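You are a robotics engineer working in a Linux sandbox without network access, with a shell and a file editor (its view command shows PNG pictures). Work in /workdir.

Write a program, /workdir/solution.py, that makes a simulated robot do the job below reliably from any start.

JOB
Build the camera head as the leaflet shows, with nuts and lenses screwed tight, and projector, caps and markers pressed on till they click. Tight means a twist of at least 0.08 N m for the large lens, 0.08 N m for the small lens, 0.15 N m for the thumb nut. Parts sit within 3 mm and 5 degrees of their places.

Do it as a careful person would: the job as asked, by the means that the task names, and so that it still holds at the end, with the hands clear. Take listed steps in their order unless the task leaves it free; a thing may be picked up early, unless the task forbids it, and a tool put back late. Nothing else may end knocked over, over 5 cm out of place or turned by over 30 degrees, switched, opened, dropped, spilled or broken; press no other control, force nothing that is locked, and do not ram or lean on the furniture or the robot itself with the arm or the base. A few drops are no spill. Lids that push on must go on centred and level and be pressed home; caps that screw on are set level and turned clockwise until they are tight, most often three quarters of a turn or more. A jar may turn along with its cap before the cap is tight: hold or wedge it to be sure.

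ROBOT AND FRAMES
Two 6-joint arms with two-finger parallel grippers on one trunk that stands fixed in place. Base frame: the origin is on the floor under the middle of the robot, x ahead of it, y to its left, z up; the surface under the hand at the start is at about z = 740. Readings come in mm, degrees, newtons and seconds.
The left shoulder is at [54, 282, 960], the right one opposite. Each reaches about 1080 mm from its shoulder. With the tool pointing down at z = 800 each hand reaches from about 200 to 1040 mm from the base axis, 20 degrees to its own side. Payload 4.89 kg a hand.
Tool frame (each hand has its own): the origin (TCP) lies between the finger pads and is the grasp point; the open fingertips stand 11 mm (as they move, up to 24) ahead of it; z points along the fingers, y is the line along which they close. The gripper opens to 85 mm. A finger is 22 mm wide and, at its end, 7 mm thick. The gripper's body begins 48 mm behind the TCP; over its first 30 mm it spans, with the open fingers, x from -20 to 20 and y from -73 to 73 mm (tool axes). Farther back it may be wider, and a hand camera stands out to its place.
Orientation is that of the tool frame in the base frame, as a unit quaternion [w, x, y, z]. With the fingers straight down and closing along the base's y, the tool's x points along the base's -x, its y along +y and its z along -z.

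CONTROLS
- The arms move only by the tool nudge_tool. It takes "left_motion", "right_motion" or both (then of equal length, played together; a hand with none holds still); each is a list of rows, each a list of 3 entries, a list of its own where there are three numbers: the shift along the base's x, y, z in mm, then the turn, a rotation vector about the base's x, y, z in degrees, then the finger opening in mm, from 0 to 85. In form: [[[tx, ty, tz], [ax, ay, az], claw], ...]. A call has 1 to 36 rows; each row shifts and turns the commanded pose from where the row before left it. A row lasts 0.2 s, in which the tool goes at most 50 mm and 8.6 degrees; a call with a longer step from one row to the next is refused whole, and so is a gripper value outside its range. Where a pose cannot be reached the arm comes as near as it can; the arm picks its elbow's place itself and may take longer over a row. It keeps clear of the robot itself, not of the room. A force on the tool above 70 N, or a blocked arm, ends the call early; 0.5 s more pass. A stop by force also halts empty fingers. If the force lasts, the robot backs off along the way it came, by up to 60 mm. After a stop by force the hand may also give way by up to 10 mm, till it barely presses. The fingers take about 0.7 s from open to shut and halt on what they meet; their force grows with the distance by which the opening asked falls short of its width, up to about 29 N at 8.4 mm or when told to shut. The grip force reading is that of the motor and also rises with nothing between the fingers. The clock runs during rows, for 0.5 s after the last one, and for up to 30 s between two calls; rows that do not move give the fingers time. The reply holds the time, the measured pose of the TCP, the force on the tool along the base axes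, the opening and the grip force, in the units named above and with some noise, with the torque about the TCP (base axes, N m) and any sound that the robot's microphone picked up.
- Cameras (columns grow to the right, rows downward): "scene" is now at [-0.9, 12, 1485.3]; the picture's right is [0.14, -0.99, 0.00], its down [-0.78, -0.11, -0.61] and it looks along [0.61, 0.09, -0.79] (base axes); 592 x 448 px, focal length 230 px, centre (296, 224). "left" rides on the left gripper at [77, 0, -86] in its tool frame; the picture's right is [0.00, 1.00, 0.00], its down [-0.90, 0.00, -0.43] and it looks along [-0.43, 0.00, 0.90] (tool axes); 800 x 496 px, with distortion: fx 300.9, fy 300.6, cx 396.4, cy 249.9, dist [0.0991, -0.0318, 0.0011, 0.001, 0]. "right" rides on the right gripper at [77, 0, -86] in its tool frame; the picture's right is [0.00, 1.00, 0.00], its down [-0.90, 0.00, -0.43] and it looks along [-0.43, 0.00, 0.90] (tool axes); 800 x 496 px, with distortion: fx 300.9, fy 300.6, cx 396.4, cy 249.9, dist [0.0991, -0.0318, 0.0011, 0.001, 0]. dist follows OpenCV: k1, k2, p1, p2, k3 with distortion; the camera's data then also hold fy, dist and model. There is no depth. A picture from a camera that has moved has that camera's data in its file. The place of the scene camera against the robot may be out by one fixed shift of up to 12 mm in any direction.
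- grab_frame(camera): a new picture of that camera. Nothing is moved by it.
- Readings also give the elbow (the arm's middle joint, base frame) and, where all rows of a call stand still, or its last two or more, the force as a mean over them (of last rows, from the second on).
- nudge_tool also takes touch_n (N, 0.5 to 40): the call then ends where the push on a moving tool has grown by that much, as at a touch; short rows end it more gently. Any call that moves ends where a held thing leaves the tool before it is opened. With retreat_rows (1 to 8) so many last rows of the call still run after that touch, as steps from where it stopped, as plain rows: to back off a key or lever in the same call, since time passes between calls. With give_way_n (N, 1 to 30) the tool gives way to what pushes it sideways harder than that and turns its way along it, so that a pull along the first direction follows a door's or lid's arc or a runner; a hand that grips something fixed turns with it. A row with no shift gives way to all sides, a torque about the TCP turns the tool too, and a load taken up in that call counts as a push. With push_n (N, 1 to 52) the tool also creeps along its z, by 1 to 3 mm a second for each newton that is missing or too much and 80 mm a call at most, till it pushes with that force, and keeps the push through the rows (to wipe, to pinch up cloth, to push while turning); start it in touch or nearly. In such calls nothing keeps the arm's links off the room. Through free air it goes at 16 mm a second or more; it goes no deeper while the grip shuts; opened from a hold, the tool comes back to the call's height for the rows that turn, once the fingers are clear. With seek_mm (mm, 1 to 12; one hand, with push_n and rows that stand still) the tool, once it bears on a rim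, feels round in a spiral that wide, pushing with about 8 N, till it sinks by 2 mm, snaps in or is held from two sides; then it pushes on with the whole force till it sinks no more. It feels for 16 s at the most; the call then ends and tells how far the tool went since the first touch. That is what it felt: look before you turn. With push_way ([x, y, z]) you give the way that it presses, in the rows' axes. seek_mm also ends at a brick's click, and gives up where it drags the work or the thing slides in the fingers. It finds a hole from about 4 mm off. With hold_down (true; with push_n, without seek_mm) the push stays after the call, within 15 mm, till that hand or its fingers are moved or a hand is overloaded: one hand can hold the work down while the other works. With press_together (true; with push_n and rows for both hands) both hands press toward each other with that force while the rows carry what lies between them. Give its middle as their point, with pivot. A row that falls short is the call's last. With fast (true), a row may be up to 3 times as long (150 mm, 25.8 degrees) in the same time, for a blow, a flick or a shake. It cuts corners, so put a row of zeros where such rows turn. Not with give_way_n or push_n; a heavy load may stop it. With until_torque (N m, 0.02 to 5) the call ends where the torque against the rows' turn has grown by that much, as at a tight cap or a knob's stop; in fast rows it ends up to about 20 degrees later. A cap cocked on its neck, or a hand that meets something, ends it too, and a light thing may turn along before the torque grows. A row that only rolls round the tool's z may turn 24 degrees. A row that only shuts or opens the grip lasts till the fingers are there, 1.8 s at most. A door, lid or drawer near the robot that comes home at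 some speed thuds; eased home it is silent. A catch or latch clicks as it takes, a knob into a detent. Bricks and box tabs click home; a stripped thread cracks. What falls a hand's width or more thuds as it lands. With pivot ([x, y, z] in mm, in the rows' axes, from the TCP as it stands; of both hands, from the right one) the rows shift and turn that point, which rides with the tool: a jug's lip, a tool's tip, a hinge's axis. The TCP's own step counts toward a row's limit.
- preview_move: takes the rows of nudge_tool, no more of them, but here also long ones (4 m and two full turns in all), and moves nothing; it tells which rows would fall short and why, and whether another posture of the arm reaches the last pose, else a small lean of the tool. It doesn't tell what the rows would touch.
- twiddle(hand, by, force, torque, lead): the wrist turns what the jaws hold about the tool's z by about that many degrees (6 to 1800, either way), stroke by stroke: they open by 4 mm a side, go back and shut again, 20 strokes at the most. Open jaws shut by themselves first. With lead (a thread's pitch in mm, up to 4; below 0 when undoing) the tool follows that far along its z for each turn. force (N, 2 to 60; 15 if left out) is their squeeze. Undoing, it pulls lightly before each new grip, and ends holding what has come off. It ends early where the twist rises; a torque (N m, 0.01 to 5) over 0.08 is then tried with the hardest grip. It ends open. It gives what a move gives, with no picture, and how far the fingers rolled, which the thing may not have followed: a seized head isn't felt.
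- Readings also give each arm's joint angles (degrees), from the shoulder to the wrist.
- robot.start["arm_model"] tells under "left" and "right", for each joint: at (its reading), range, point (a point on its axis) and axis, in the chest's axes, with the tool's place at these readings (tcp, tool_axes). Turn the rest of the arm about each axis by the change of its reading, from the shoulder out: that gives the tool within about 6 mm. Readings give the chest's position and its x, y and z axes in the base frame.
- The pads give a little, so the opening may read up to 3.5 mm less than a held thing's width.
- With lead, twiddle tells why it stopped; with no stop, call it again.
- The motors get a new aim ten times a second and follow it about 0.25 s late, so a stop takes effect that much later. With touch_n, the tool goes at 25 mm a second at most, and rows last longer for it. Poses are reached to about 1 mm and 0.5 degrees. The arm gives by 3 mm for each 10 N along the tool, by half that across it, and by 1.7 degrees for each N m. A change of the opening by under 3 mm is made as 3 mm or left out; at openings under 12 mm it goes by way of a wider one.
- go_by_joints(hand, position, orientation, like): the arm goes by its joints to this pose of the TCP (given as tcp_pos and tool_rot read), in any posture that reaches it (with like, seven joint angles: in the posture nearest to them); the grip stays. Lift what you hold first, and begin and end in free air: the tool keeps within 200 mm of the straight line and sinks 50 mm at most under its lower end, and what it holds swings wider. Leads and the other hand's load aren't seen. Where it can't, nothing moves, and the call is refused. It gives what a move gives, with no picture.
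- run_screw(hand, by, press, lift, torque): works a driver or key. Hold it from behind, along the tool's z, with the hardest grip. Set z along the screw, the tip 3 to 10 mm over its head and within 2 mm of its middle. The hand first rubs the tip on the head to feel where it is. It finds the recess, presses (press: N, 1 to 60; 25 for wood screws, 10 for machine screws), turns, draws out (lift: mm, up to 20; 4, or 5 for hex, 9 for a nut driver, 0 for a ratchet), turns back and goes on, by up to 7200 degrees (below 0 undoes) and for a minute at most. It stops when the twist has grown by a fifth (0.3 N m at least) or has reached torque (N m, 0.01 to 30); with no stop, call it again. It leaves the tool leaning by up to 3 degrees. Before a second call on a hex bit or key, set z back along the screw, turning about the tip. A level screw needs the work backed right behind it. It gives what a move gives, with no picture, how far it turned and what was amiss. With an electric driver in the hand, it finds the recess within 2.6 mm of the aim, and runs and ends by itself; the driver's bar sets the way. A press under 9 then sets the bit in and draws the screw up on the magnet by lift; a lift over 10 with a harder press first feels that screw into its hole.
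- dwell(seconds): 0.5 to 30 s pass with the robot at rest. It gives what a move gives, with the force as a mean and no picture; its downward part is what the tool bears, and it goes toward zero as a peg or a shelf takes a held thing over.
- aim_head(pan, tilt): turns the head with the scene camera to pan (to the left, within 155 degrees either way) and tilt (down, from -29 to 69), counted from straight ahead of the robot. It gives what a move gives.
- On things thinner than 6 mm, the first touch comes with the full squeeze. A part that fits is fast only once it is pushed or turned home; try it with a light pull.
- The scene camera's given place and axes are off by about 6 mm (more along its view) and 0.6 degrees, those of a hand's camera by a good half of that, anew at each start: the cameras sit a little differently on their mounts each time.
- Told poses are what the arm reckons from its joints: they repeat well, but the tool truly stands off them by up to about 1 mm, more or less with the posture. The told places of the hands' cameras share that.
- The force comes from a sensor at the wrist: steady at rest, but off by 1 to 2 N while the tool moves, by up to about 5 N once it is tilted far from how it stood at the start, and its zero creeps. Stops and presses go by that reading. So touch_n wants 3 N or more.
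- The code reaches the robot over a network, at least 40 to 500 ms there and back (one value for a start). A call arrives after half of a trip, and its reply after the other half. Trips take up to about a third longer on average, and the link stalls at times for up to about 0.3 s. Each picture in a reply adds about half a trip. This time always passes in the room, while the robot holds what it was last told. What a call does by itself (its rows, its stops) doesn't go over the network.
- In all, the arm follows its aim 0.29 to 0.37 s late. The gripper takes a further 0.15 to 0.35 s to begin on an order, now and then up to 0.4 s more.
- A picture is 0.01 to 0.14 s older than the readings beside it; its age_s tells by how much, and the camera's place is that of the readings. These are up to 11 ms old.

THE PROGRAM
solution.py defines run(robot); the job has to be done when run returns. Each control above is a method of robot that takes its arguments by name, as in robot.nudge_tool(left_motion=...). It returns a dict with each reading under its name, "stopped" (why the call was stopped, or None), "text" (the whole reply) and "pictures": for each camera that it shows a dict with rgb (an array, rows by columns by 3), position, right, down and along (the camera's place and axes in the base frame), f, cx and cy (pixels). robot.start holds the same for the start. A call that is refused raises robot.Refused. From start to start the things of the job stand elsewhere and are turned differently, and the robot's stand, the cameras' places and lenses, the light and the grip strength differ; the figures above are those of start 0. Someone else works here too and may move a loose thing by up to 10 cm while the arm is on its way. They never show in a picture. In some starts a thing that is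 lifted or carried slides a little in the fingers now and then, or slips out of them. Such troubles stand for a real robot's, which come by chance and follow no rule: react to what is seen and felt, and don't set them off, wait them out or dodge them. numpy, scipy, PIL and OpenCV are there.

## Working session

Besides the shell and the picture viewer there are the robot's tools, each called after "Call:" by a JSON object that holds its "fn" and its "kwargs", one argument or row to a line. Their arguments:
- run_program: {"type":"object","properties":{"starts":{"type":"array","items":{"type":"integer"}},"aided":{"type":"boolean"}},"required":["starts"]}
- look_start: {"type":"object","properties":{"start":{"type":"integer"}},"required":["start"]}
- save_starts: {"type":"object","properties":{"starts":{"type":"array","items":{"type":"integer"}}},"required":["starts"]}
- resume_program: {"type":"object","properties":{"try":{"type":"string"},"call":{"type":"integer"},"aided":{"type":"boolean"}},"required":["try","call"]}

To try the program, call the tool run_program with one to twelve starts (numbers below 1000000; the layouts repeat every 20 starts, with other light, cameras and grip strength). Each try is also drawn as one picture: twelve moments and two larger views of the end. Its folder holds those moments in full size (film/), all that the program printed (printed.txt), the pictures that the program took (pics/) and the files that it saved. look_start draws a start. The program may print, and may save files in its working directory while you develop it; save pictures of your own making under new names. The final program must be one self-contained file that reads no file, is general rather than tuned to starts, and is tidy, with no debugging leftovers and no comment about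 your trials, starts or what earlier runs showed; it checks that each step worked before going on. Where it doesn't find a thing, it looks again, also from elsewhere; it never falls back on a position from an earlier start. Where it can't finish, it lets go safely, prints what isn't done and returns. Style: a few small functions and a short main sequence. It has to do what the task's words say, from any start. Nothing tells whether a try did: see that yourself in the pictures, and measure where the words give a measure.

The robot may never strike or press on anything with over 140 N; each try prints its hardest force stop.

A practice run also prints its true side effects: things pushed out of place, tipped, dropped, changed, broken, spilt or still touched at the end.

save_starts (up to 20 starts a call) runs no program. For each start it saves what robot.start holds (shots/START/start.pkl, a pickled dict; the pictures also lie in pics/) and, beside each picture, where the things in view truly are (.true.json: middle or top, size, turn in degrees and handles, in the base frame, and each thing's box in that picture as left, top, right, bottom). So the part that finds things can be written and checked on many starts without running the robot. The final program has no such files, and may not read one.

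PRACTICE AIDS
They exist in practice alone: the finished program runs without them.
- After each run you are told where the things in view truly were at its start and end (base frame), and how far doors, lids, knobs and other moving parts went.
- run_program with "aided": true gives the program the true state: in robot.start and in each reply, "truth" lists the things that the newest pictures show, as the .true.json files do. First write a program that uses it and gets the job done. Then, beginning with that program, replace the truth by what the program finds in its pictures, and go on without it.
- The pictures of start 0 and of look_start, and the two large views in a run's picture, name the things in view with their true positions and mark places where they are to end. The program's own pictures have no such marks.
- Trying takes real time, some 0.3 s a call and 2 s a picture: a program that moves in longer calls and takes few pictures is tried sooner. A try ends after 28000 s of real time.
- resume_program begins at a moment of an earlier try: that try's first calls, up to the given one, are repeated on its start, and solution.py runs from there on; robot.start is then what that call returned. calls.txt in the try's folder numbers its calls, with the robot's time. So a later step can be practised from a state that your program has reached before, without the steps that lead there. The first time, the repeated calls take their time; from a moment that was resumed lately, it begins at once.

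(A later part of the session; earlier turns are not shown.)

Call:
{"fn": "run_program", "kwargs": {
  "starts": [21,23,26,28,30,31,12,14,35,36,37,38],
  "aided": true
}}

```text
start 21: the program ran to its end; ended at 1859 s after 622 calls; force stops 0; side effects: none; picture: runs/022_start21/film.png
truly, at the start (base frame, mm): camera head frame middle [731.0, 39.0, 767.0], turned -10.0 degrees; blue camera middle [855.0, -75.0, 760.0], turned -7.0 degrees; red camera middle [872.0, 156.0, 760.0], turned -55.0 degrees; clamp plate middle [796.0, -261.0, 761.0], turned -92.0 degrees; large lens middle [742.0, 213.0, 768.0], turned -81.0 degrees; large lens cap middle [563.0, 99.0, 745.0], turned -21.0 degrees; small lens middle [806.0, 243.0, 764.0], turned -147.0 degrees; small lens cap middle [654.0, 251.0, 751.0], turned -166.0 degrees; dot projector middle [538.0, -19.0, 750.0], turned -4.0 degrees; thumb nut middle [611.0, -222.0, 747.0], turned -22.0 degrees; thumb nut middle [703.0, -78.0, 747.0], turned 163.0 degrees; tracking marker middle [600.0, -305.0, 748.0], turned 27.0 degrees; tracking marker middle [875.0, -182.0, 748.0], turned 123.0 degrees; tracking marker middle [862.0, -250.0, 748.0], turned 3.0 degrees; parts board middle [734.0, -259.0, 748.0], turned -92.0 degrees; parts board middle [756.0, 305.0, 746.0], turned -85.0 degrees
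truly, at the end (base frame, mm): camera head frame middle [729.0, 39.0, 767.0], turned -10.0 degrees; blue camera middle [676.0, 48.0, 770.0], turned 80.0 degrees; red camera middle [782.0, 30.0, 770.0], turned -100.0 degrees; clamp plate middle [729.0, 39.0, 784.0], turned 170.0 degrees; large lens middle [676.0, 48.0, 807.0], turned -49.0 degrees; large lens cap middle [676.0, 48.0, 826.0], turned 14.0 degrees; small lens middle [782.0, 30.0, 803.0], turned -156.0 degrees; small lens cap middle [782.0, 30.0, 818.0], turned 169.0 degrees; dot projector middle [729.0, 39.0, 770.0], turned 166.0 degrees; thumb nut middle [831.0, 22.0, 795.0], turned -64.0 degrees; thumb nut middle [626.0, 56.0, 795.0], turned -131.0 degrees; tracking marker middle [802.0, -9.0, 784.0], turned 98.0 degrees; tracking marker middle [656.0, 87.0, 784.0], turned 99.0 degrees; tracking marker middle [760.0, 69.0, 784.0], turned 32.0 degrees
[51] the blue camera is not where it was; looking again
[280] the large lens does not go into its place; looking again
[549] the tracking marker slipped out of the fingers; looking again
[622] all parts are mounted
[622] END calls 622 pics 175 t 1859 cpu 319

start 23: the program ran to its end; ended at 1864 s after 545 calls; force stops 0; side effects: none; picture: runs/022_start23/film.png
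truly, at the start (base frame, mm): camera head frame middle [745.0, 182.0, 767.0], turned -17.0 degrees; blue camera middle [743.0, 291.0, 768.0], turned 81.0 degrees; red camera middle [680.0, 464.0, 768.0], turned 69.0 degrees; clamp plate middle [799.0, -153.0, 761.0], turned -95.0 degrees; large lens middle [700.0, 66.0, 760.0], turned -14.0 degrees; large lens cap middle [649.0, 581.0, 745.0], turned 90.0 degrees; small lens middle [628.0, 306.0, 764.0], turned 165.0 degrees; small lens cap middle [807.0, 541.0, 745.0], turned -18.0 degrees; dot projector middle [690.0, 327.0, 758.0], turned 157.0 degrees; thumb nut middle [581.0, 105.0, 747.0], turned -150.0 degrees; thumb nut middle [756.0, 74.0, 747.0], turned -117.0 degrees; tracking marker middle [567.0, -152.0, 748.0], turned -84.0 degrees; tracking marker middle [589.0, -209.0, 748.0], turned -108.0 degrees; tracking marker middle [757.0, 11.0, 748.0], turned -25.0 degrees; parts board middle [708.0, 384.0, 746.0], turned -86.0 degrees; parts board middle [738.0, -148.0, 748.0], turned -95.0 degrees
truly, at the end (base frame, mm): camera head frame middle [746.0, 182.0, 767.0], turned -17.0 degrees; blue camera middle [694.0, 198.0, 770.0], turned 163.0 degrees; red camera middle [798.0, 166.0, 770.0], turned 73.0 degrees; clamp plate middle [746.0, 183.0, 784.0], turned -17.0 degrees; large lens middle [694.0, 198.0, 807.0], turned 74.0 degrees; large lens cap middle [694.0, 198.0, 826.0], turned 131.0 degrees; small lens middle [798.0, 166.0, 803.0], turned 153.0 degrees; small lens cap middle [798.0, 166.0, 818.0], turned -36.0 degrees; dot projector middle [746.0, 182.0, 770.0], turned 81.0 degrees; thumb nut middle [647.0, 213.0, 795.0], turned -54.0 degrees; thumb nut middle [846.0, 152.0, 795.0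], turned -143.0 degrees; tracking marker middle [781.0, 208.0, 784.0], turned 46.0 degrees; tracking marker middle [812.0, 126.0, 784.0], turned 92.0 degrees; tracking marker middle [680.0, 239.0, 784.0], turned 44.0 degrees
[152] the clamp plate does not go into its place; looking again
[278] the fingers did not close on the large lens; looking again
[545] all parts are mounted
[545] END calls 545 pics 150 t 1863 cpu 323

start 26: the program ran to its end; ended at 1747 s after 574 calls; force stops 0; side effects: none; picture: runs/022_start26/film.png
truly, at the start (base frame, mm): camera head frame middle [725.0, 49.0, 767.0], turned 6.0 degrees; blue camera middle [717.0, 241.0, 765.0], turned 134.0 degrees; red camera middle [857.0, 157.0, 768.0], turned 177.0 degrees; clamp plate middle [900.0, -266.0, 761.0], turned -91.0 degrees; large lens middle [676.0, 301.0, 760.0], turned 15.0 degrees; large lens cap middle [600.0, 161.0, 745.0], turned 58.0 degrees; small lens middle [797.0, 143.0, 764.0], turned -110.0 degrees; small lens cap middle [751.0, 370.0, 745.0], turned 49.0 degrees; dot projector middle [636.0, -81.0, 750.0], turned -70.0 degrees; thumb nut middle [977.0, 2.0, 747.0], turned 168.0 degrees; thumb nut middle [655.0, -155.0, 747.0], turned 96.0 degrees; tracking marker middle [678.0, -369.0, 748.0], turned -112.0 degrees; tracking marker middle [907.0, -33.0, 748.0], turned 120.0 degrees; tracking marker middle [844.0, -333.0, 756.0], turned 60.0 degrees; parts board middle [830.0, 235.0, 746.0], turned -90.0 degrees; parts board middle [838.0, -265.0, 748.0], turned -91.0 degrees
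truly, at the end (base frame, mm): camera head frame middle [723.0, 49.0, 767.0], turned 6.0 degrees; blue camera middle [670.0, 43.0, 770.0], turned 96.0 degrees; red camera middle [777.0, 55.0, 770.0], turned -174.0 degrees; clamp plate middle [723.0, 49.0, 784.0], turned -174.0 degrees; large lens middle [670.0, 43.0, 807.0], turned -84.0 degrees; large lens cap middle [670.0, 43.0, 826.0], turned -26.0 degrees; small lens middle [777.0, 55.0, 803.0], turned -119.0 degrees; small lens cap middle [777.0, 55.0, 818.0], turned -20.0 degrees; dot projector middle [723.0, 49.0, 770.0], turned 7.0 degrees; thumb nut middle [827.0, 60.0, 795.0], turned 148.0 degrees; thumb nut middle [620.0, 38.0, 795.0], turned -164.0 degrees; tracking marker middle [807.0, 23.0, 784.0], turned 87.0 degrees; tracking marker middle [640.0, 76.0, 784.0], turned -79.0 degrees; tracking marker middle [745.0, 87.0, 784.0], turned -85.0 degrees
[153] the clamp plate does not go into its place; looking again
[219] the thumb nut has moved; looking again
[574] all parts are mounted
[574] END calls 574 pics 155 t 1747 cpu 316

start 28: the program ran to its end; ended at 1626 s after 439 calls; force stops 0; side effects: none; picture: runs/022_start28/film.png
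truly, at the start (base frame, mm): camera head frame middle [573.0, 9.0, 767.0], turned 40.0 degrees; blue camera middle [868.0, 267.0, 760.0], turned 88.0 degrees; red camera middle [752.0, 226.0, 768.0], turned 83.0 degrees; clamp plate middle [742.0, -295.0, 761.0], turned -90.0 degrees; large lens middle [547.0, 409.0, 760.0], turned 167.0 degrees; large lens cap middle [668.0, 198.0, 753.0], turned 149.0 degrees; small lens middle [497.0, 187.0, 756.0], turned 112.0 degrees; small lens cap middle [573.0, 269.0, 751.0], turned -153.0 degrees; dot projector middle [837.0, 157.0, 750.0], turned -34.0 degrees; thumb nut middle [753.0, 74.0, 747.0], turned -161.0 degrees; thumb nut middle [826.0, -204.0, 747.0], turned -88.0 degrees; tracking marker middle [623.0, -261.0, 756.0], turned -170.0 degrees; tracking marker middle [790.0, -78.0, 748.0], turned 57.0 degrees; tracking marker middle [541.0, -192.0, 748.0], turned -33.0 degrees; parts board middle [680.0, 235.0, 746.0], turned -90.0 degrees; parts board middle [680.0, -295.0, 748.0], turned -90.0 degrees
truly, at the end (base frame, mm): camera head frame middle [573.0, 10.0, 767.0], turned 40.0 degrees; blue camera middle [531.0, -24.0, 770.0], turned 40.0 degrees; red camera middle [615.0, 44.0, 770.0], turned 40.0 degrees; clamp plate middle [573.0, 10.0, 784.0], turned 40.0 degrees; large lens middle [531.0, -24.0, 807.0], turned 102.0 degrees; large lens cap middle [531.0, -24.0, 826.0], turned 99.0 degrees; small lens middle [615.0, 44.0, 803.0], turned 109.0 degrees; small lens cap middle [615.0, 44.0, 818.0], turned -144.0 degrees; thumb nut middle [493.0, -56.0, 795.0], turned 109.0 degrees; thumb nut middle [653.0, 76.0, 795.0], turned -88.0 degrees; tracking marker middle [657.0, 34.0, 784.0], turned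 103.0 degrees; tracking marker middle [570.0, 53.0, 784.0], turned -41.0 degrees; tracking marker middle [489.0, -14.0, 784.0], turned 160.0 degrees
[439] all parts are mounted
[439] END calls 439 pics 110 t 1626 cpu 167

start 30: the program ran to its end; ended at 635 s after 277 calls; force stops 0; side effects: none; picture: runs/022_start30/film.png
truly, at the start (base frame, mm): camera head frame middle [688.0, 47.0, 767.0], turned -88.0 degrees; blue camera middle [847.0, 250.0, 760.0], turned -116.0 degrees; red camera middle [867.0, 349.0, 760.0], turned 5.0 degrees; clamp plate middle [740.0, -259.0, 761.0], turned -86.0 degrees; large lens middle [528.0, 111.0, 760.0], turned -111.0 degrees; large lens cap middle [616.0, 394.0, 751.0], turned -139.0 degrees; small lens middle [597.0, -62.0, 756.0], turned -148.0 degrees; small lens cap middle [697.0, 451.0, 745.0], turned 43.0 degrees; dot projector middle [724.0, 233.0, 758.0], turned 70.0 degrees; thumb nut middle [599.0, 130.0, 747.0], turned -46.0 degrees; thumb nut middle [607.0, -9.0, 747.0], turned 117.0 degrees; tracking marker middle [764.0, 93.0, 748.0], turned 179.0 degrees; tracking marker middle [788.0, -98.0, 748.0], turned 72.0 degrees; tracking marker middle [509.0, -63.0, 748.0], turned -134.0 degrees; parts board middle [678.0, -264.0, 748.0], turned -86.0 degrees; parts board middle [680.0, 285.0, 746.0], turned -90.0 degrees
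truly, at the end (base frame, mm): camera head frame middle [688.0, 47.0, 767.0], turned -88.0 degrees; blue camera middle [686.0, 101.0, 770.0], turned -88.0 degrees; red camera middle [690.0, -7.0, 770.0], turned 2.0 degrees; clamp plate middle [740.0, -259.0, 761.0], turned -86.0 degrees; large lens middle [528.0, 111.0, 760.0], turned -111.0 degrees; large lens cap middle [616.0, 394.0, 751.0], turned -139.0 degrees; small lens middle [597.0, -62.0, 756.0], turned -148.0 degrees; small lens cap middle [697.0, 451.0, 745.0], turned 43.0 degrees; dot projector middle [724.0, 233.0, 758.0], turned 70.0 degrees; thumb nut middle [599.0, 130.0, 747.0], turned -46.0 degrees; thumb nut middle [607.0, -9.0, 747.0], turned 117.0 degrees; tracking marker middle [764.0, 93.0, 748.0], turned 179.0 degrees; tracking marker middle [788.0, -98.0, 748.0], turned 72.0 degrees; tracking marker middle [509.0, -63.0, 748.0], turned -134.0 degrees
[94] no dot projector was found; looking again
[125] no dot projector was found; looking again
[155] no dot projector was found; looking again
[185] no dot projector was found; looking again
[215] no dot projector was found; looking again
[245] no dot projector was found; looking again
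[275] no dot projector was found; looking again
[277] not done: dot projector, clamp plate, thumb nut, thumb nut, large lens, small lens, large lens cap, small lens cap, tracking marker, tracking marker, tracking marker
[277] END calls 277 pics 120 t 635 cpu 552

start 31: the program ran to its end; ended at 1545 s after 463 calls; force stops 0; side effects: none; picture: runs/022_start31/film.png
truly, at the start (base frame, mm): camera head frame middle [783.0, 133.0, 767.0], turned -91.0 degrees; blue camera middle [698.0, 215.0, 760.0], turned 84.0 degrees; red camera middle [584.0, 492.0, 760.0], turned -34.0 degrees; clamp plate middle [741.0, -134.0, 761.0], turned -73.0 degrees; large lens middle [614.0, 212.0, 760.0], turned -157.0 degrees; large lens cap middle [969.0, 507.0, 745.0], turned 153.0 degrees; small lens middle [669.0, 446.0, 764.0], turned 17.0 degrees; small lens cap middle [778.0, 515.0, 745.0], turned -84.0 degrees; dot projector middle [747.0, 453.0, 758.0], turned 176.0 degrees; thumb nut middle [863.0, 223.0, 747.0], turned -116.0 degrees; thumb nut middle [881.0, 154.0, 747.0], turned 138.0 degrees; tracking marker middle [689.0, -161.0, 756.0], turned 171.0 degrees; tracking marker middle [543.0, -51.0, 748.0], turned 110.0 degrees; tracking marker middle [715.0, 69.0, 749.0], turned 4.0 degrees; parts board middle [757.0, 373.0, 746.0], turned -92.0 degrees; parts board middle [681.0, -152.0, 748.0], turned -73.0 degrees
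truly, at the end (base frame, mm): camera head frame middle [779.0, 134.0, 767.0], turned -90.0 degrees; blue camera middle [780.0, 188.0, 770.0], turned 90.0 degrees; red camera middle [779.0, 80.0, 770.0], turned -91.0 degrees; clamp plate middle [779.0, 135.0, 784.0], turned 90.0 degrees; large lens middle [780.0, 188.0, 807.0], turned -141.0 degrees; large lens cap middle [780.0, 188.0, 826.0], turned 168.0 degrees; small lens middle [779.0, 80.0, 803.0], turned -15.0 degrees; small lens cap middle [779.0, 80.0, 818.0], turned -114.0 degrees; dot projector middle [779.0, 134.0, 770.0], turned -174.0 degrees; thumb nut middle [780.0, 238.0, 795.0], turned -94.0 degrees; thumb nut middle [779.0, 30.0, 795.0], turned 85.0 degrees; tracking marker middle [744.0, 54.0, 784.0], turned 137.0 degrees
[463] all parts are mounted
[463] END calls 463 pics 114 t 1545 cpu 165

start 12: the program ran to its end; ended at 1582 s after 506 calls; force stops 0; side effects: none; picture: runs/022_start12/film.png
truly, at the start (base frame, mm): camera head frame middle [627.0, -40.0, 767.0], turned 176.0 degrees; blue camera middle [600.0, 60.0, 760.0], turned 75.0 degrees; red camera middle [581.0, 164.0, 760.0], turned -25.0 degrees; clamp plate middle [810.0, -265.0, 761.0], turned -87.0 degrees; large lens middle [669.0, 52.0, 760.0], turned -4.0 degrees; large lens cap middle [912.0, 229.0, 745.0], turned -20.0 degrees; small lens middle [808.0, -36.0, 756.0], turned -11.0 degrees; small lens cap middle [669.0, 343.0, 751.0], turned -66.0 degrees; dot projector middle [822.0, 79.0, 750.0], turned 72.0 degrees; thumb nut middle [573.0, -309.0, 747.0], turned 108.0 degrees; thumb nut middle [514.0, -287.0, 747.0], turned -77.0 degrees; tracking marker middle [593.0, -170.0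, 748.0], turned 20.0 degrees; tracking marker middle [700.0, -163.0, 756.0], turned -173.0 degrees; tracking marker middle [782.0, -91.0, 748.0], turned 36.0 degrees; parts board middle [748.0, -268.0, 748.0], turned -87.0 degrees; parts board middle [730.0, 235.0, 746.0], turned -90.0 degrees
truly, at the end (base frame, mm): camera head frame middle [628.0, -42.0, 767.0], turned 177.0 degrees; blue camera middle [682.0, -45.0, 770.0], turned 87.0 degrees; red camera middle [575.0, -39.0, 770.0], turned -93.0 degrees; clamp plate middle [628.0, -43.0, 784.0], turned -3.0 degrees; large lens middle [682.0, -45.0, 807.0], turned -6.0 degrees; large lens cap middle [682.0, -45.0, 826.0], turned -38.0 degrees; small lens middle [575.0, -39.0, 803.0], turned 60.0 degrees; small lens cap middle [575.0, -39.0, 818.0], turned 124.0 degrees; dot projector middle [628.0, -42.0, 770.0], turned 112.0 degrees; thumb nut middle [732.0, -48.0, 795.0], turned 107.0 degrees; thumb nut middle [524.0, -36.0, 795.0], turned -177.0 degrees; tracking marker middle [600.0, -76.0, 784.0], turned 12.0 degrees; tracking marker middle [550.0, -3.0, 784.0], turned -98.0 degrees; tracking marker middle [706.0, -82.0, 784.0], turned -76.0 degrees
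[431] no tracking marker was found; looking again
[506] all parts are mounted
[506] END calls 506 pics 132 t 1582 cpu 177

start 14: the program ran to its end; ended at 1556 s after 465 calls; force stops 0; side effects: none; picture: runs/022_start14/film.png
truly, at the start (base frame, mm): camera head frame middle [770.0, 80.0, 767.0], turned -90.0 degrees; blue camera middle [699.0, 482.0, 760.0], turned -111.0 degrees; red camera middle [587.0, 192.0, 760.0], turned 103.0 degrees; clamp plate middle [794.0, -227.0, 761.0], turned -99.0 degrees; large lens middle [611.0, 409.0, 760.0], turned 116.0 degrees; large lens cap middle [925.0, 446.0, 745.0], turned 16.0 degrees; small lens middle [798.0, 311.0, 764.0], turned 89.0 degrees; small lens cap middle [738.0, 342.0, 753.0], turned 62.0 degrees; dot projector middle [922.0, 179.0, 750.0], turned -180.0 degrees; thumb nut middle [848.0, 123.0, 747.0], turned -63.0 degrees; thumb nut middle [890.0, -120.0, 747.0], turned -129.0 degrees; tracking marker middle [633.0, -5.0, 748.0], turned 7.0 degrees; tracking marker middle [879.0, 19.0, 748.0], turned -58.0 degrees; tracking marker middle [725.0, -301.0, 756.0], turned 42.0 degrees; parts board middle [733.0, -218.0, 748.0], turned -99.0 degrees; parts board middle [780.0, 335.0, 746.0], turned -90.0 degrees
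truly, at the end (base frame, mm): camera head frame middle [768.0, 80.0, 767.0], turned -90.0 degrees; blue camera middle [768.0, 133.0, 770.0], turned -90.0 degrees; red camera middle [768.0, 26.0, 770.0], turned 90.0 degrees; clamp plate middle [767.0, 79.0, 784.0], turned 89.0 degrees; large lens middle [768.0, 133.0, 807.0], turned 120.0 degrees; large lens cap middle [768.0, 133.0, 826.0], turned 0.0 degrees; small lens middle [768.0, 26.0, 803.0], turned 58.0 degrees; small lens cap middle [768.0, 26.0, 818.0], turned 46.0 degrees; dot projector middle [768.0, 80.0, 770.0], turned 103.0 degrees; thumb nut middle [769.0, 184.0, 795.0], turned -37.0 degrees; thumb nut middle [767.0, -24.0, 795.0], turned 152.0 degrees; tracking marker middle [803.0, 54.0, 784.0], turned 16.0 degrees; tracking marker middle [804.0, 160.0, 784.0], turned -165.0 degrees; tracking marker middle [732.0, 0.0, 784.0], turned -50.0 degrees
[465] all parts are mounted
[465] END calls 465 pics 114 t 1556 cpu 160

start 35: the program ran to its end; ended at 1019 s after 453 calls; force stops 0; side effects: none; picture: runs/022_start35/film.png
truly, at the start (base frame, mm): camera head frame middle [672.0, 31.0, 767.0], turned -87.0 degrees; blue camera middle [871.0, 340.0, 754.0], turned 0.0 degrees; red camera middle [479.0, 206.0, 760.0], turned -162.0 degrees; clamp plate middle [742.0, -245.0, 761.0], turned -90.0 degrees; large lens middle [794.0, 372.0, 768.0], turned 169.0 degrees; large lens cap middle [657.0, 377.0, 753.0], turned -126.0 degrees; small lens middle [775.0, -64.0, 756.0], turned -178.0 degrees; small lens cap middle [574.0, 114.0, 745.0], turned 90.0 degrees; dot projector middle [576.0, 16.0, 750.0], turned -101.0 degrees; thumb nut middle [762.0, 104.0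, 747.0], turned 3.0 degrees; thumb nut middle [665.0, -435.0, 747.0], turned 106.0 degrees; tracking marker middle [661.0, -199.0, 756.0], turned -109.0 degrees; tracking marker middle [832.0, -237.0, 748.0], turned -16.0 degrees; tracking marker middle [541.0, -87.0, 748.0], turned 88.0 degrees; parts board middle [680.0, -245.0, 748.0], turned -90.0 degrees; parts board middle [722.0, 319.0, 746.0], turned -95.0 degrees
truly, at the end (base frame, mm): camera head frame middle [673.0, 32.0, 767.0], turned -87.0 degrees; blue camera middle [671.0, 85.0, 770.0], turned 93.0 degrees; red camera middle [675.0, -22.0, 770.0], turned -177.0 degrees; clamp plate middle [673.0, 31.0, 784.0], turned -87.0 degrees; large lens middle [794.0, 372.0, 768.0], turned 169.0 degrees; large lens cap middle [657.0, 377.0, 753.0], turned -126.0 degrees; small lens middle [775.0, -64.0, 756.0], turned -178.0 degrees; small lens cap middle [574.0, 114.0, 745.0], turned 90.0 degrees; dot projector middle [673.0, 32.0, 770.0], turned -34.0 degrees; thumb nut middle [762.0, 175.0, 747.0], turned -8.0 degrees; thumb nut middle [665.0, -435.0, 747.0], turned 106.0 degrees; tracking marker middle [661.0, -199.0, 756.0], turned -108.0 degrees; tracking marker middle [832.0, -237.0, 748.0], turned -16.0 degrees; tracking marker middle [541.0, -87.0, 748.0], turned 88.0 degrees
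[216] the thumb nut slipped out of the fingers; looking again
[255] the thumb nut is out of reach; looking again
[294] the thumb nut is out of reach; looking again
[333] the thumb nut is out of reach; looking again
[372] the thumb nut is out of reach; looking again
[411] the thumb nut is out of reach; looking again
[450] the thumb nut is out of reach; looking again
[453] not done: thumb nut, thumb nut, large lens, small lens, large lens cap, small lens cap, tracking marker, tracking marker, tracking marker
[453] END calls 453 pics 172 t 1019 cpu 566

start 36: the program ran to its end; ended at 732 s after 347 calls; force stops 0; side effects: none; picture: runs/022_start36/film.png
truly, at the start (base frame, mm): camera head frame middle [809.0, -71.0, 767.0], turned -88.0 degrees; blue camera middle [793.0, 348.0, 754.0], turned 116.0 degrees; red camera middle [725.0, 253.0, 768.0], turned -112.0 degrees; clamp plate middle [847.0, -366.0, 761.0], turned -101.0 degrees; large lens middle [952.0, -78.0, 760.0], turned -58.0 degrees; large lens cap middle [795.0, 225.0, 753.0], turned 137.0 degrees; small lens middle [616.0, -57.0, 756.0], turned -136.0 degrees; small lens cap middle [618.0, 77.0, 745.0], turned -43.0 degrees; dot projector middle [1098.0, 235.0, 750.0], turned -71.0 degrees; thumb nut middle [909.0, -148.0, 747.0], turned 161.0 degrees; thumb nut middle [714.0, -15.0, 747.0], turned 156.0 degrees; tracking marker middle [915.0, 5.0, 748.0], turned -5.0 degrees; tracking marker middle [702.0, -143.0, 748.0], turned 151.0 degrees; tracking marker middle [608.0, -366.0, 748.0], turned -169.0 degrees; parts board middle [801.0, 214.0, 746.0], turned -88.0 degrees; parts board middle [786.0, -354.0, 748.0], turned -101.0 degrees
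truly, at the end (base frame, mm): camera head frame middle [809.0, -71.0, 767.0], turned -88.0 degrees; blue camera middle [806.0, -17.0, 770.0], turned 92.0 degrees; red camera middle [811.0, -124.0, 770.0], turned -178.0 degrees; clamp plate middle [847.0, -366.0, 761.0], turned -101.0 degrees; large lens middle [952.0, -78.0, 760.0], turned -58.0 degrees; large lens cap middle [795.0, 225.0, 753.0], turned 137.0 degrees; small lens middle [616.0, -57.0, 756.0], turned -136.0 degrees; small lens cap middle [618.0, 77.0, 745.0], turned -43.0 degrees; dot projector middle [1098.0, 235.0, 750.0], turned -71.0 degrees; thumb nut middle [909.0, -148.0, 747.0], turned 161.0 degrees; thumb nut middle [714.0, -15.0, 747.0], turned 156.0 degrees; tracking marker middle [915.0, 5.0, 748.0], turned -5.0 degrees; tracking marker middle [702.0, -143.0, 748.0], turned 151.0 degrees; tracking marker middle [608.0, -366.0, 748.0], turned -169.0 degrees
[52] the blue camera is not where it was; looking again
[165] the dot projector is out of reach; looking again
[195] the dot projector is out of reach; looking again
[225] the dot projector is out of reach; looking again
[255] the dot projector is out of reach; looking again
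[285] the dot projector is out of reach; looking again
[315] the dot projector is out of reach; looking again
[345] the dot projector is out of reach; looking again
[347] not done: dot projector, clamp plate, thumb nut, thumb nut, large lens, small lens, large lens cap, small lens cap, tracking marker, tracking marker, tracking marker
[347] END calls 347 pics 144 t 732 cpu 607

start 37: the program ran to its end; ended at 1633 s after 511 calls; force stops 0; side effects: none; picture: runs/022_start37/film.png
truly, at the start (base frame, mm): camera head frame middle [844.0, 77.0, 767.0], turned -90.0 degrees; blue camera middle [747.0, 200.0, 760.0], turned 77.0 degrees; red camera middle [904.0, 263.0, 768.0], turned -89.0 degrees; clamp plate middle [915.0, -201.0, 761.0], turned -80.0 degrees; large lens middle [642.0, 83.0, 760.0], turned 83.0 degrees; large lens cap middle [734.0, 472.0, 750.0], turned -107.0 degrees; small lens middle [779.0, 371.0, 764.0], turned -86.0 degrees; small lens cap middle [734.0, 391.0, 753.0], turned -175.0 degrees; dot projector middle [952.0, 180.0, 750.0], turned -70.0 degrees; thumb nut middle [810.0, -253.0, 755.0], turned -19.0 degrees; thumb nut middle [725.0, 86.0, 747.0], turned -174.0 degrees; tracking marker middle [738.0, -120.0, 752.0], turned 152.0 degrees; tracking marker middle [715.0, -153.0, 748.0], turned 82.0 degrees; tracking marker middle [681.0, -32.0, 748.0], turned -171.0 degrees; parts board middle [831.0, 364.0, 746.0], turned -92.0 degrees; parts board middle [854.0, -212.0, 748.0], turned -80.0 degrees
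truly, at the end (base frame, mm): camera head frame middle [830.0, 86.0, 767.0], turned -91.0 degrees; blue camera middle [832.0, 139.0, 770.0], turned 88.0 degrees; red camera middle [829.0, 31.0, 770.0], turned -91.0 degrees; clamp plate middle [830.0, 85.0, 784.0], turned -91.0 degrees; large lens middle [832.0, 139.0, 807.0], turned 96.0 degrees; large lens cap middle [832.0, 139.0, 826.0], turned -75.0 degrees; small lens middle [829.0, 31.0, 803.0], turned -118.0 degrees; small lens cap middle [829.0, 31.0, 818.0], turned 152.0 degrees; dot projector middle [830.0, 86.0, 770.0], turned 163.0 degrees; thumb nut middle [833.0, 190.0, 795.0], turned -153.0 degrees; tracking marker middle [793.0, 6.0, 784.0], turned -12.0 degrees
[406] no tracking marker was found; looking again
[437] no tracking marker was found; looking again
[511] all parts are mounted
[511] END calls 511 pics 138 t 1633 cpu 197

start 38: the program ran to its end; ended at 1833 s after 613 calls; force stops 0; side effects: none; picture: runs/022_start38/film.png
truly, at the start (base frame, mm): camera head frame middle [865.0, -9.0, 767.0], turned 59.0 degrees; blue camera middle [863.0, 331.0, 768.0], turned 173.0 degrees; red camera middle [989.0, 308.0, 760.0], turned -104.0 degrees; clamp plate middle [859.0, -356.0, 761.0], turned -104.0 degrees; large lens middle [1004.0, 368.0, 760.0], turned -49.0 degrees; large lens cap middle [626.0, 160.0, 745.0], turned 160.0 degrees; small lens middle [698.0, 97.0, 756.0], turned 35.0 degrees; small lens cap middle [764.0, 282.0, 753.0], turned -38.0 degrees; dot projector middle [720.0, 373.0, 750.0], turned 103.0 degrees; thumb nut middle [753.0, -312.0, 755.0], turned -27.0 degrees; thumb nut middle [708.0, -100.0, 747.0], turned -97.0 degrees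; tracking marker middle [947.0, -258.0, 748.0], turned -106.0 degrees; tracking marker middle [660.0, -439.0, 748.0], turned -145.0 degrees; tracking marker middle [570.0, -426.0, 748.0], turned -123.0 degrees; parts board middle [798.0, -341.0, 748.0], turned -104.0 degrees
truly, at the end (base frame, mm): camera head frame middle [829.0, 5.0, 767.0], turned 80.0 degrees; blue camera middle [820.0, -48.0, 770.0], turned 169.0 degrees; red camera middle [838.0, 58.0, 770.0], turned -100.0 degrees; clamp plate middle [829.0, 5.0, 784.0], turned -100.0 degrees; large lens middle [820.0, -48.0, 807.0], turned -74.0 degrees; large lens cap middle [820.0, -48.0, 826.0], turned 106.0 degrees; small lens middle [838.0, 58.0, 803.0], turned 40.0 degrees; small lens cap middle [838.0, 58.0, 818.0], turned -48.0 degrees; dot projector middle [829.0, 5.0, 770.0], turned 12.0 degrees; thumb nut middle [846.0, 107.0, 795.0], turned -57.0 degrees; tracking marker middle [781.0, -68.0, 784.0], turned -165.0 degrees; tracking marker middle [798.0, 36.0, 784.0], turned 40.0 degrees; tracking marker middle [876.0, 78.0, 784.0], turned 31.0 degrees
[180] the clamp plate does not go into its place; looking again
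[267] the thumb nut is out of reach; looking again
[613] all parts are mounted
[613] END calls 613 pics 160 t 1833 cpu 306
```

```bash
cd /workdir; mkdir -p keep; cat src/*.py > keep/v022.py
grep -v ":.*:.*:.*up" /tmp/mem.txt | awk '/Mem/{printf "%s ",$3}'; echo; grep load /tmp/mem.txt | awk '{printf "%s ",$(NF-2)}'; echo; for s in 21 23 26 36 38; do echo "### $s"; grep -n -B7 "looking again" runs/022_start$s/log.txt | grep -v "^--\|[0-9]-     [a-z].*|" | cut -c1-210 | head -24; done
```

```text
384 586 332 2211 3232 3613 3597 3618 3376 2864 2825 2824 2889 2916 2884 2850 2857 2849 2630 2616 2433 2406 2417 2225 2218 2220 2218 1836 1267 1253 1235 1249 626 323 
0.07, 1.69, 1.22, 4.24, 12.05, 16.19, 15.07, 13.04, 11.60, 5.38, 1.85, 1.85, 2.90, 4.48, 3.02, 2.36, 2.07, 1.53, 2.36, 2.34, 1.02, 0.59, 2.05, 0.45, 0.39, 0.40, 0.57, 0.59, 0.24, 0.23, 0.11, 0.27, 0.08, 0.01, 
### 21
4-    match_frame pic22 q0.54 e216 d[-1.9 -1.4 -0.3] a1.6 TRUE d[-0.1 -0.6  0.3] tilt 0
5-    match_frame pic22 q0.54 e217 d[ 0.8  0.4 -0.3] a0.0 TRUE d[-0.1 -0.6  0.3] tilt 0
6-  survey call 47 t 88 frame [731.1  39.6 762. ] tilt 0.0 missing []
8-== blue camera [-54.   0. -12.] call 47 t 88 cpu 118
9-    match none
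10-    inspect pic24 q0.04 e-12 d[0.5 1.4 0.7] a5.2 
11:the blue camera is not where it was; looking again
131-    grip pic87 q0.21 best0.29 d[1.7 0.1 0. ] a0.0 w33.2 TRUE d[-0.4 -1.2 -4.3] tilt 0
132-    match_frame pic87 q0.45 e53 d[ 0.9  0.7 -0.1] a0.2 TRUE d[-1.5  0.3  0.1] tilt 0
133-    grip pic88 q0.13 best0.21 d[0. 0. 0.] a0.0 w33.2 TRUE d[-0.7 -1.  -4.9] tilt 0
134-    match_frame pic88 q0.47 e55 d[-0.2  0.1 -0.1] a0.0 TRUE d[-1.3  0.2  0.1] tilt 0
135-      [279] nudge {'touch_n': 3.5} z 832.8 F [-0.2, 0.3, 0.9] Tz 0.01 w 33.2 stopped in row 5 (left hand): touch
136-    lowered to 7.9 off [-0.9  0.2] at [678.1  49.  787. ]
137-      [280] nudge {'push_n': 10, 'seek_mm': 4, 'push_way': [0, 0, -1]} z 832.9 F [0.2, -0.2, 1.6] Tz 0.01 w 33.2 the left tool went since the first touch: [-2.6, -0.3, 0.1] | stopped in row 2 (left hand): s
138:the large lens does not go into its place; looking again
278-    match q0.34 e19
279-    inspect pic151 q0.37 e21 d[-0.6  0.3  0.6] a2.0 
280-    inspect pic151 q0.36 e21 d[0.2 0.2 0.3] a1.9 
281-  inspected right [ 599.8 -306.   748.5] tilt 85 TRUE d[ 0.2  1.  -0.5] tilt 85
282-  take call 541 pitch 45 open 35 cost 3.3 grip [-19.9   0.   44. ]
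283-    take pic152 q0.44 e21 d[1.2 0.9 0. ] a0.2 TRUE d[-1.   0.  -0.5] tilt 85
284-      [549] nudge {'touch_n': 8} z 806.6 F [-2.2, 0.1, -3.0] Tz 0.08 w 0.0 stopped in row 18 (right hand): the held thing left the tool
285:the tracking marker slipped out of the fingers; looking again
### 23
68-    grip pic49 q0.59 best0.61 d[-0.1  0.2  0. ] a0.2 w45.9 TRUE d[ 1.  -0.5  0.7] tilt 0
69-    match_frame pic49 q0.63 e93 d[ 0.6 -1.   0. ] a0.1 TRUE d[-1.2  0.1 -0. ] tilt 0
70-    grip pic50 q0.56 best0.57 d[0.1 0.1 0. ] a0.2 w45.9 TRUE d[ 0.5  0.1 -0.3] tilt 0
71-    match_frame pic50 q0.67 e77 d[-0.1  0.   0.1] a0.1 TRUE d[-1.1  0.1 -0.1] tilt 0
72-      [151] nudge {'touch_n': 3.5} z 811.5 F [-0.5, 0.0, -0.6] Tz 0.02 w 45.9 stopped in row 11 (right hand): touch
73-    lowered to 14.0 off [-0.7  0.1] at [746.1 181.9 780. ]
74-      [152] nudge {'push_n': 10, 'seek_mm': 4, 'push_way': [0, 0, -1]} z 805.5 F [0.4, -0.4, 0.9] Tz -0.03 w 45.9 the right tool went since the first touch: [-1.0, -0.2, -5.9] | stopped in row 2 (right hand)
75:the clamp plate does not go into its place; looking again
133-== large lens [-54.   0.  25.] call 268 t 950 cpu 221
134-    match q0.18 e14
135-    inspect pic84 q0.13 e6 d[-1.2  2.   2.2] a1.9 
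136-    inspect pic84 q0.23 e22 d[-0.7  0.5  1.5] a2.4 
137-  inspected left [622.9 308.3 761.6] tilt 2 TRUE d[  78.1 -237.3   -1.6] tilt 0
138-  take call 272 pitch 0 open 50 cost 0.0 grip [-0.  0. 38.]
139-    take pic85 q0.15 e8 d[ 3.1 -1.2  0. ] a0.0 TRUE d[  75.  -236.1   -1.6] tilt 0
140:the fingers did not close on the large lens; looking again
### 26
68-    grip pic50 q0.51 best0.51 d[-0.   0.   0.1] a0.0 w46.0 TRUE d[ 0.1 -0.   0.6] tilt 0
69-    match_frame pic50 q0.61 e74 d[0.  0.2 0.4] a0.0 TRUE d[-0.3  0.1 -0.4] tilt 0
70-    grip pic51 q0.48 best0.49 d[ 0.2  0.  -0.1] a0.1 w46.0 TRUE d[-0.3  0.4  0.6] tilt 0
71-    match_frame pic51 q0.61 e65 d[0.  0.1 0.4] a0.0 TRUE d[-0.3  0.  -0.4] tilt 0
72-      [152] nudge {'touch_n': 3.5} z 812.5 F [0.2, -0.2, -1.2] Tz 0.01 w 46.0 stopped in row 16 (right hand): touch
73-    lowered to 10.8 off [ 0.6 -0.2] at [725.3  49.  780. ]
74-      [153] nudge {'push_n': 10, 'seek_mm': 4, 'push_way': [0, 0, -1]} z 812.1 F [1.2, 0.3, -2.0] Tz 0.0 w 46.0 the right tool went since the first touch: [-2.4, -1.4, -0.2] | stopped in row 2 (right hand): 
75:the clamp plate does not go into its place; looking again
95-== thumb nut [-104.    0.   26.] call 211 t 444 cpu 214
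96-    match q0.54 e34
97-    inspect pic75 q0.54 e34 d[-1.2  0.7  0. ] a0.3 
98-    inspect pic75 q0.55 e35 d[-0.   0.1  0.1] a0.6 
99-  inspected left [ 654.2 -154.3  747.1] tilt 0 TRUE d[ 0.8 -0.7 -0.1] tilt 0
100-  take call 216 pitch 0 open 37 cost 0.0 grip [-0.   0.  26.8]
101-    take pic76 q0.08 e-2 d[-0.9 -2.4  0. ] a0.0 TRUE d[ 59.8 -67.4  -0.1] tilt 0
102:the thumb nut has moved; looking again
### 36
4-    match_frame pic22 q0.60 e255 d[-1.2 -0.3  0.5] a0.6 TRUE d[ 1.2  0.3 -0.5] tilt 0
5-    match_frame pic22 q0.60 e255 d[ 0.1 -0.5  0.5] a0.0 TRUE d[ 1.2  0.3 -0.5] tilt 0
6-  survey call 47 t 85 frame [807.8 -71.3 762. ] tilt 0.0 missing []
8-== blue camera [-54.   0. -12.] call 47 t 85 cpu 113
9-    match none
10-    inspect pic24 q0.05 e-8 d[-0.5 -0.7 -0.9] a3.3 
11:the blue camera is not where it was; looking again
57-    grip pic58 q0.47 best0.51 d[-0.   0.   0.1] a0.1 w28.9 TRUE d[ 0.   0.3 -0.4] tilt 1
58-    match_frame pic58 q0.66 e188 d[-0.1 -0.   0. ] a0.0 TRUE d[ 1.4 -0.1 -0. ] tilt 0
59-      [158] nudge {'touch_n': 3.5} z 802.4 F [0.2, 0.4, 1.1] Tz 0.01 w 28.9 stopped in row 10 (right hand): touch
60-    lowered to 12.1 off [-0.7 -0.2] at [ 809.8 -124.9  750. ]
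61-      [159] nudge {'push_n': 10, 'seek_mm': 4, 'push_way': [0, 0, -1]} z 790.2 F [0.6, 0.3, 1.6] Tz 0.01 w 28.9 the right tool went since the first touch: [0.7, 0.9, -11.8] | stopped in row 2 (right hand): s
62-    match_seated pic60 q0.60 e69 d[-0.6  0.2 -0.1] a0.9 TRUE d[ 1.7  0.7 -0.4] tilt 0
63-== dot projector [  0.   0. -12.] call 165 t 356 cpu 206
64:the dot projector is out of reach; looking again
65-    match_frame pic74 q0.58 e221 d[-1.3 -0.1  0.8] a0.6 TRUE d[ 1.3  0.1 -0.8] tilt 0
66-    match_frame pic74 q0.58 e217 d[ 0.1 -0.2  0.8] a0.0 TRUE d[ 1.3  0.1 -0.8] tilt 0
67-  survey call 195 t 388 frame [807.7 -71.  762. ] tilt 0.0 missing []
69-== dot projector [  0.   0. -12.] call 195 t 388 cpu 279
70:the dot projector is out of reach; looking again
71-    match_frame pic88 q0.61 e238 d[-1.3  0.2  0.7] a0.6 TRUE d[ 1.3 -0.2 -0.7] tilt 0
72-    match_frame pic88 q0.61 e233 d[-0.   0.2  0.7] a0.0 TRUE d[ 1.3 -0.2 -0.7] tilt 0
73-  survey call 225 t 450 frame [807.7 -70.8 762. ] tilt 0.0 missing []
75-== dot projector [  0.   0. -12.] call 225 t 450 cpu 344
### 38
80-    grip pic55 q0.69 best0.69 d[ 0.1 -0.  -0.1] a0.1 w45.9 TRUE d[ 0.4 -0.6  0.1] tilt 0
81-    match_frame pic55 q0.71 e109 d[-0.   0.   0.2] a0.0 TRUE d[ 1.   0.5 -0.2] tilt 0
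82-    grip pic56 q0.49 best0.50 d[ 0.1 -0.  -0. ] a0.2 w45.9 TRUE d[ 0.6 -1.1 -0.3] tilt 0
83-    match_frame pic56 q0.73 e93 d[ 0.1 -0.   0.1] a0.0 TRUE d[ 1.   0.5 -0.1] tilt 0
84-      [179] nudge {'touch_n': 3.5} z 811.1 F [-0.5, 1.0, -1.6] Tz -0.05 w 45.9 stopped in row 11 (right hand): touch
85-    lowered to 14.3 off [0.3 0.1] at [826.    3.5 780. ]
86-      [180] nudge {'push_n': 10, 'seek_mm': 4, 'push_way': [0, 0, -1]} z 803.2 F [-1.0, 1.1, 0.6] Tz -0.05 w 45.9 the right tool went since the first touch: [1.8, 3.5, -1.6] | stopped in row 2 (right hand): 
87:the clamp plate does not go into its place; looking again
119-      [258] twidd {'by': 720, 'force': 15, 'torque': 0.195, 'lead': 0.8} z 818.0 F [-1.3, 0.8, -0.1] Tz 0.02 w 32.4 fingers rolled: 720.0 | strokes: 6
120-      [259] twidd {'by': 720, 'force': 15, 'torque': 0.195, 'lead': 0.8} z 816.8 F [-1.7, 1.0, -0.8] Tz 0.05 w 32.4 fingers rolled: 720.0 | strokes: 6
121-      [260] twidd {'by': 720, 'force': 15, 'torque': 0.195, 'lead': 0.8} z 816.1 F [-0.7, 0.3, -0.5] Tz 0.03 w 32.4 fingers rolled: 720.0 | strokes: 6
122-      [261] twidd {'by': 720, 'force': 15, 'torque': 0.195, 'lead': 0.8} z 816.1 F [-1.4, 0.9, -0.4] Tz 0.01 w 32.4 fingers rolled: 9.0 | strokes: 2 | stopped: the twist at the wrist rose to the torque aske
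123-      [264] nudge {'push_n': 10} z 815.9 F [-4.6, -1.0, 12.4] Tz 0.09 w 21.6 
124-      [265] nudge {'push_n': 10, 'until_torque': 0.21} z 815.9 F [-1.1, -0.1, 0.6] Tz -0.1 w 21.6 stopped in row 3 (right hand): the torque grew by the amount asked
125-== thumb nut [104.   0.  26.] call 267 t 719 cpu 203
126:the thumb nut is out of reach; looking again
```

```bash
cd /workdir && ls && wc -l src/*.py
```

```text
dev
keep
layouts.txt
pics
runs
shots
solution.py
src
start0
view
  191 src/a_geometry.py
   65 src/b_things.py
  134 src/c_view.py
  119 src/d_hand.py
  229 src/e_search.py
  189 src/f_bench.py
  149 src/g_plan.py
  265 src/h_job.py
 1341 total
```

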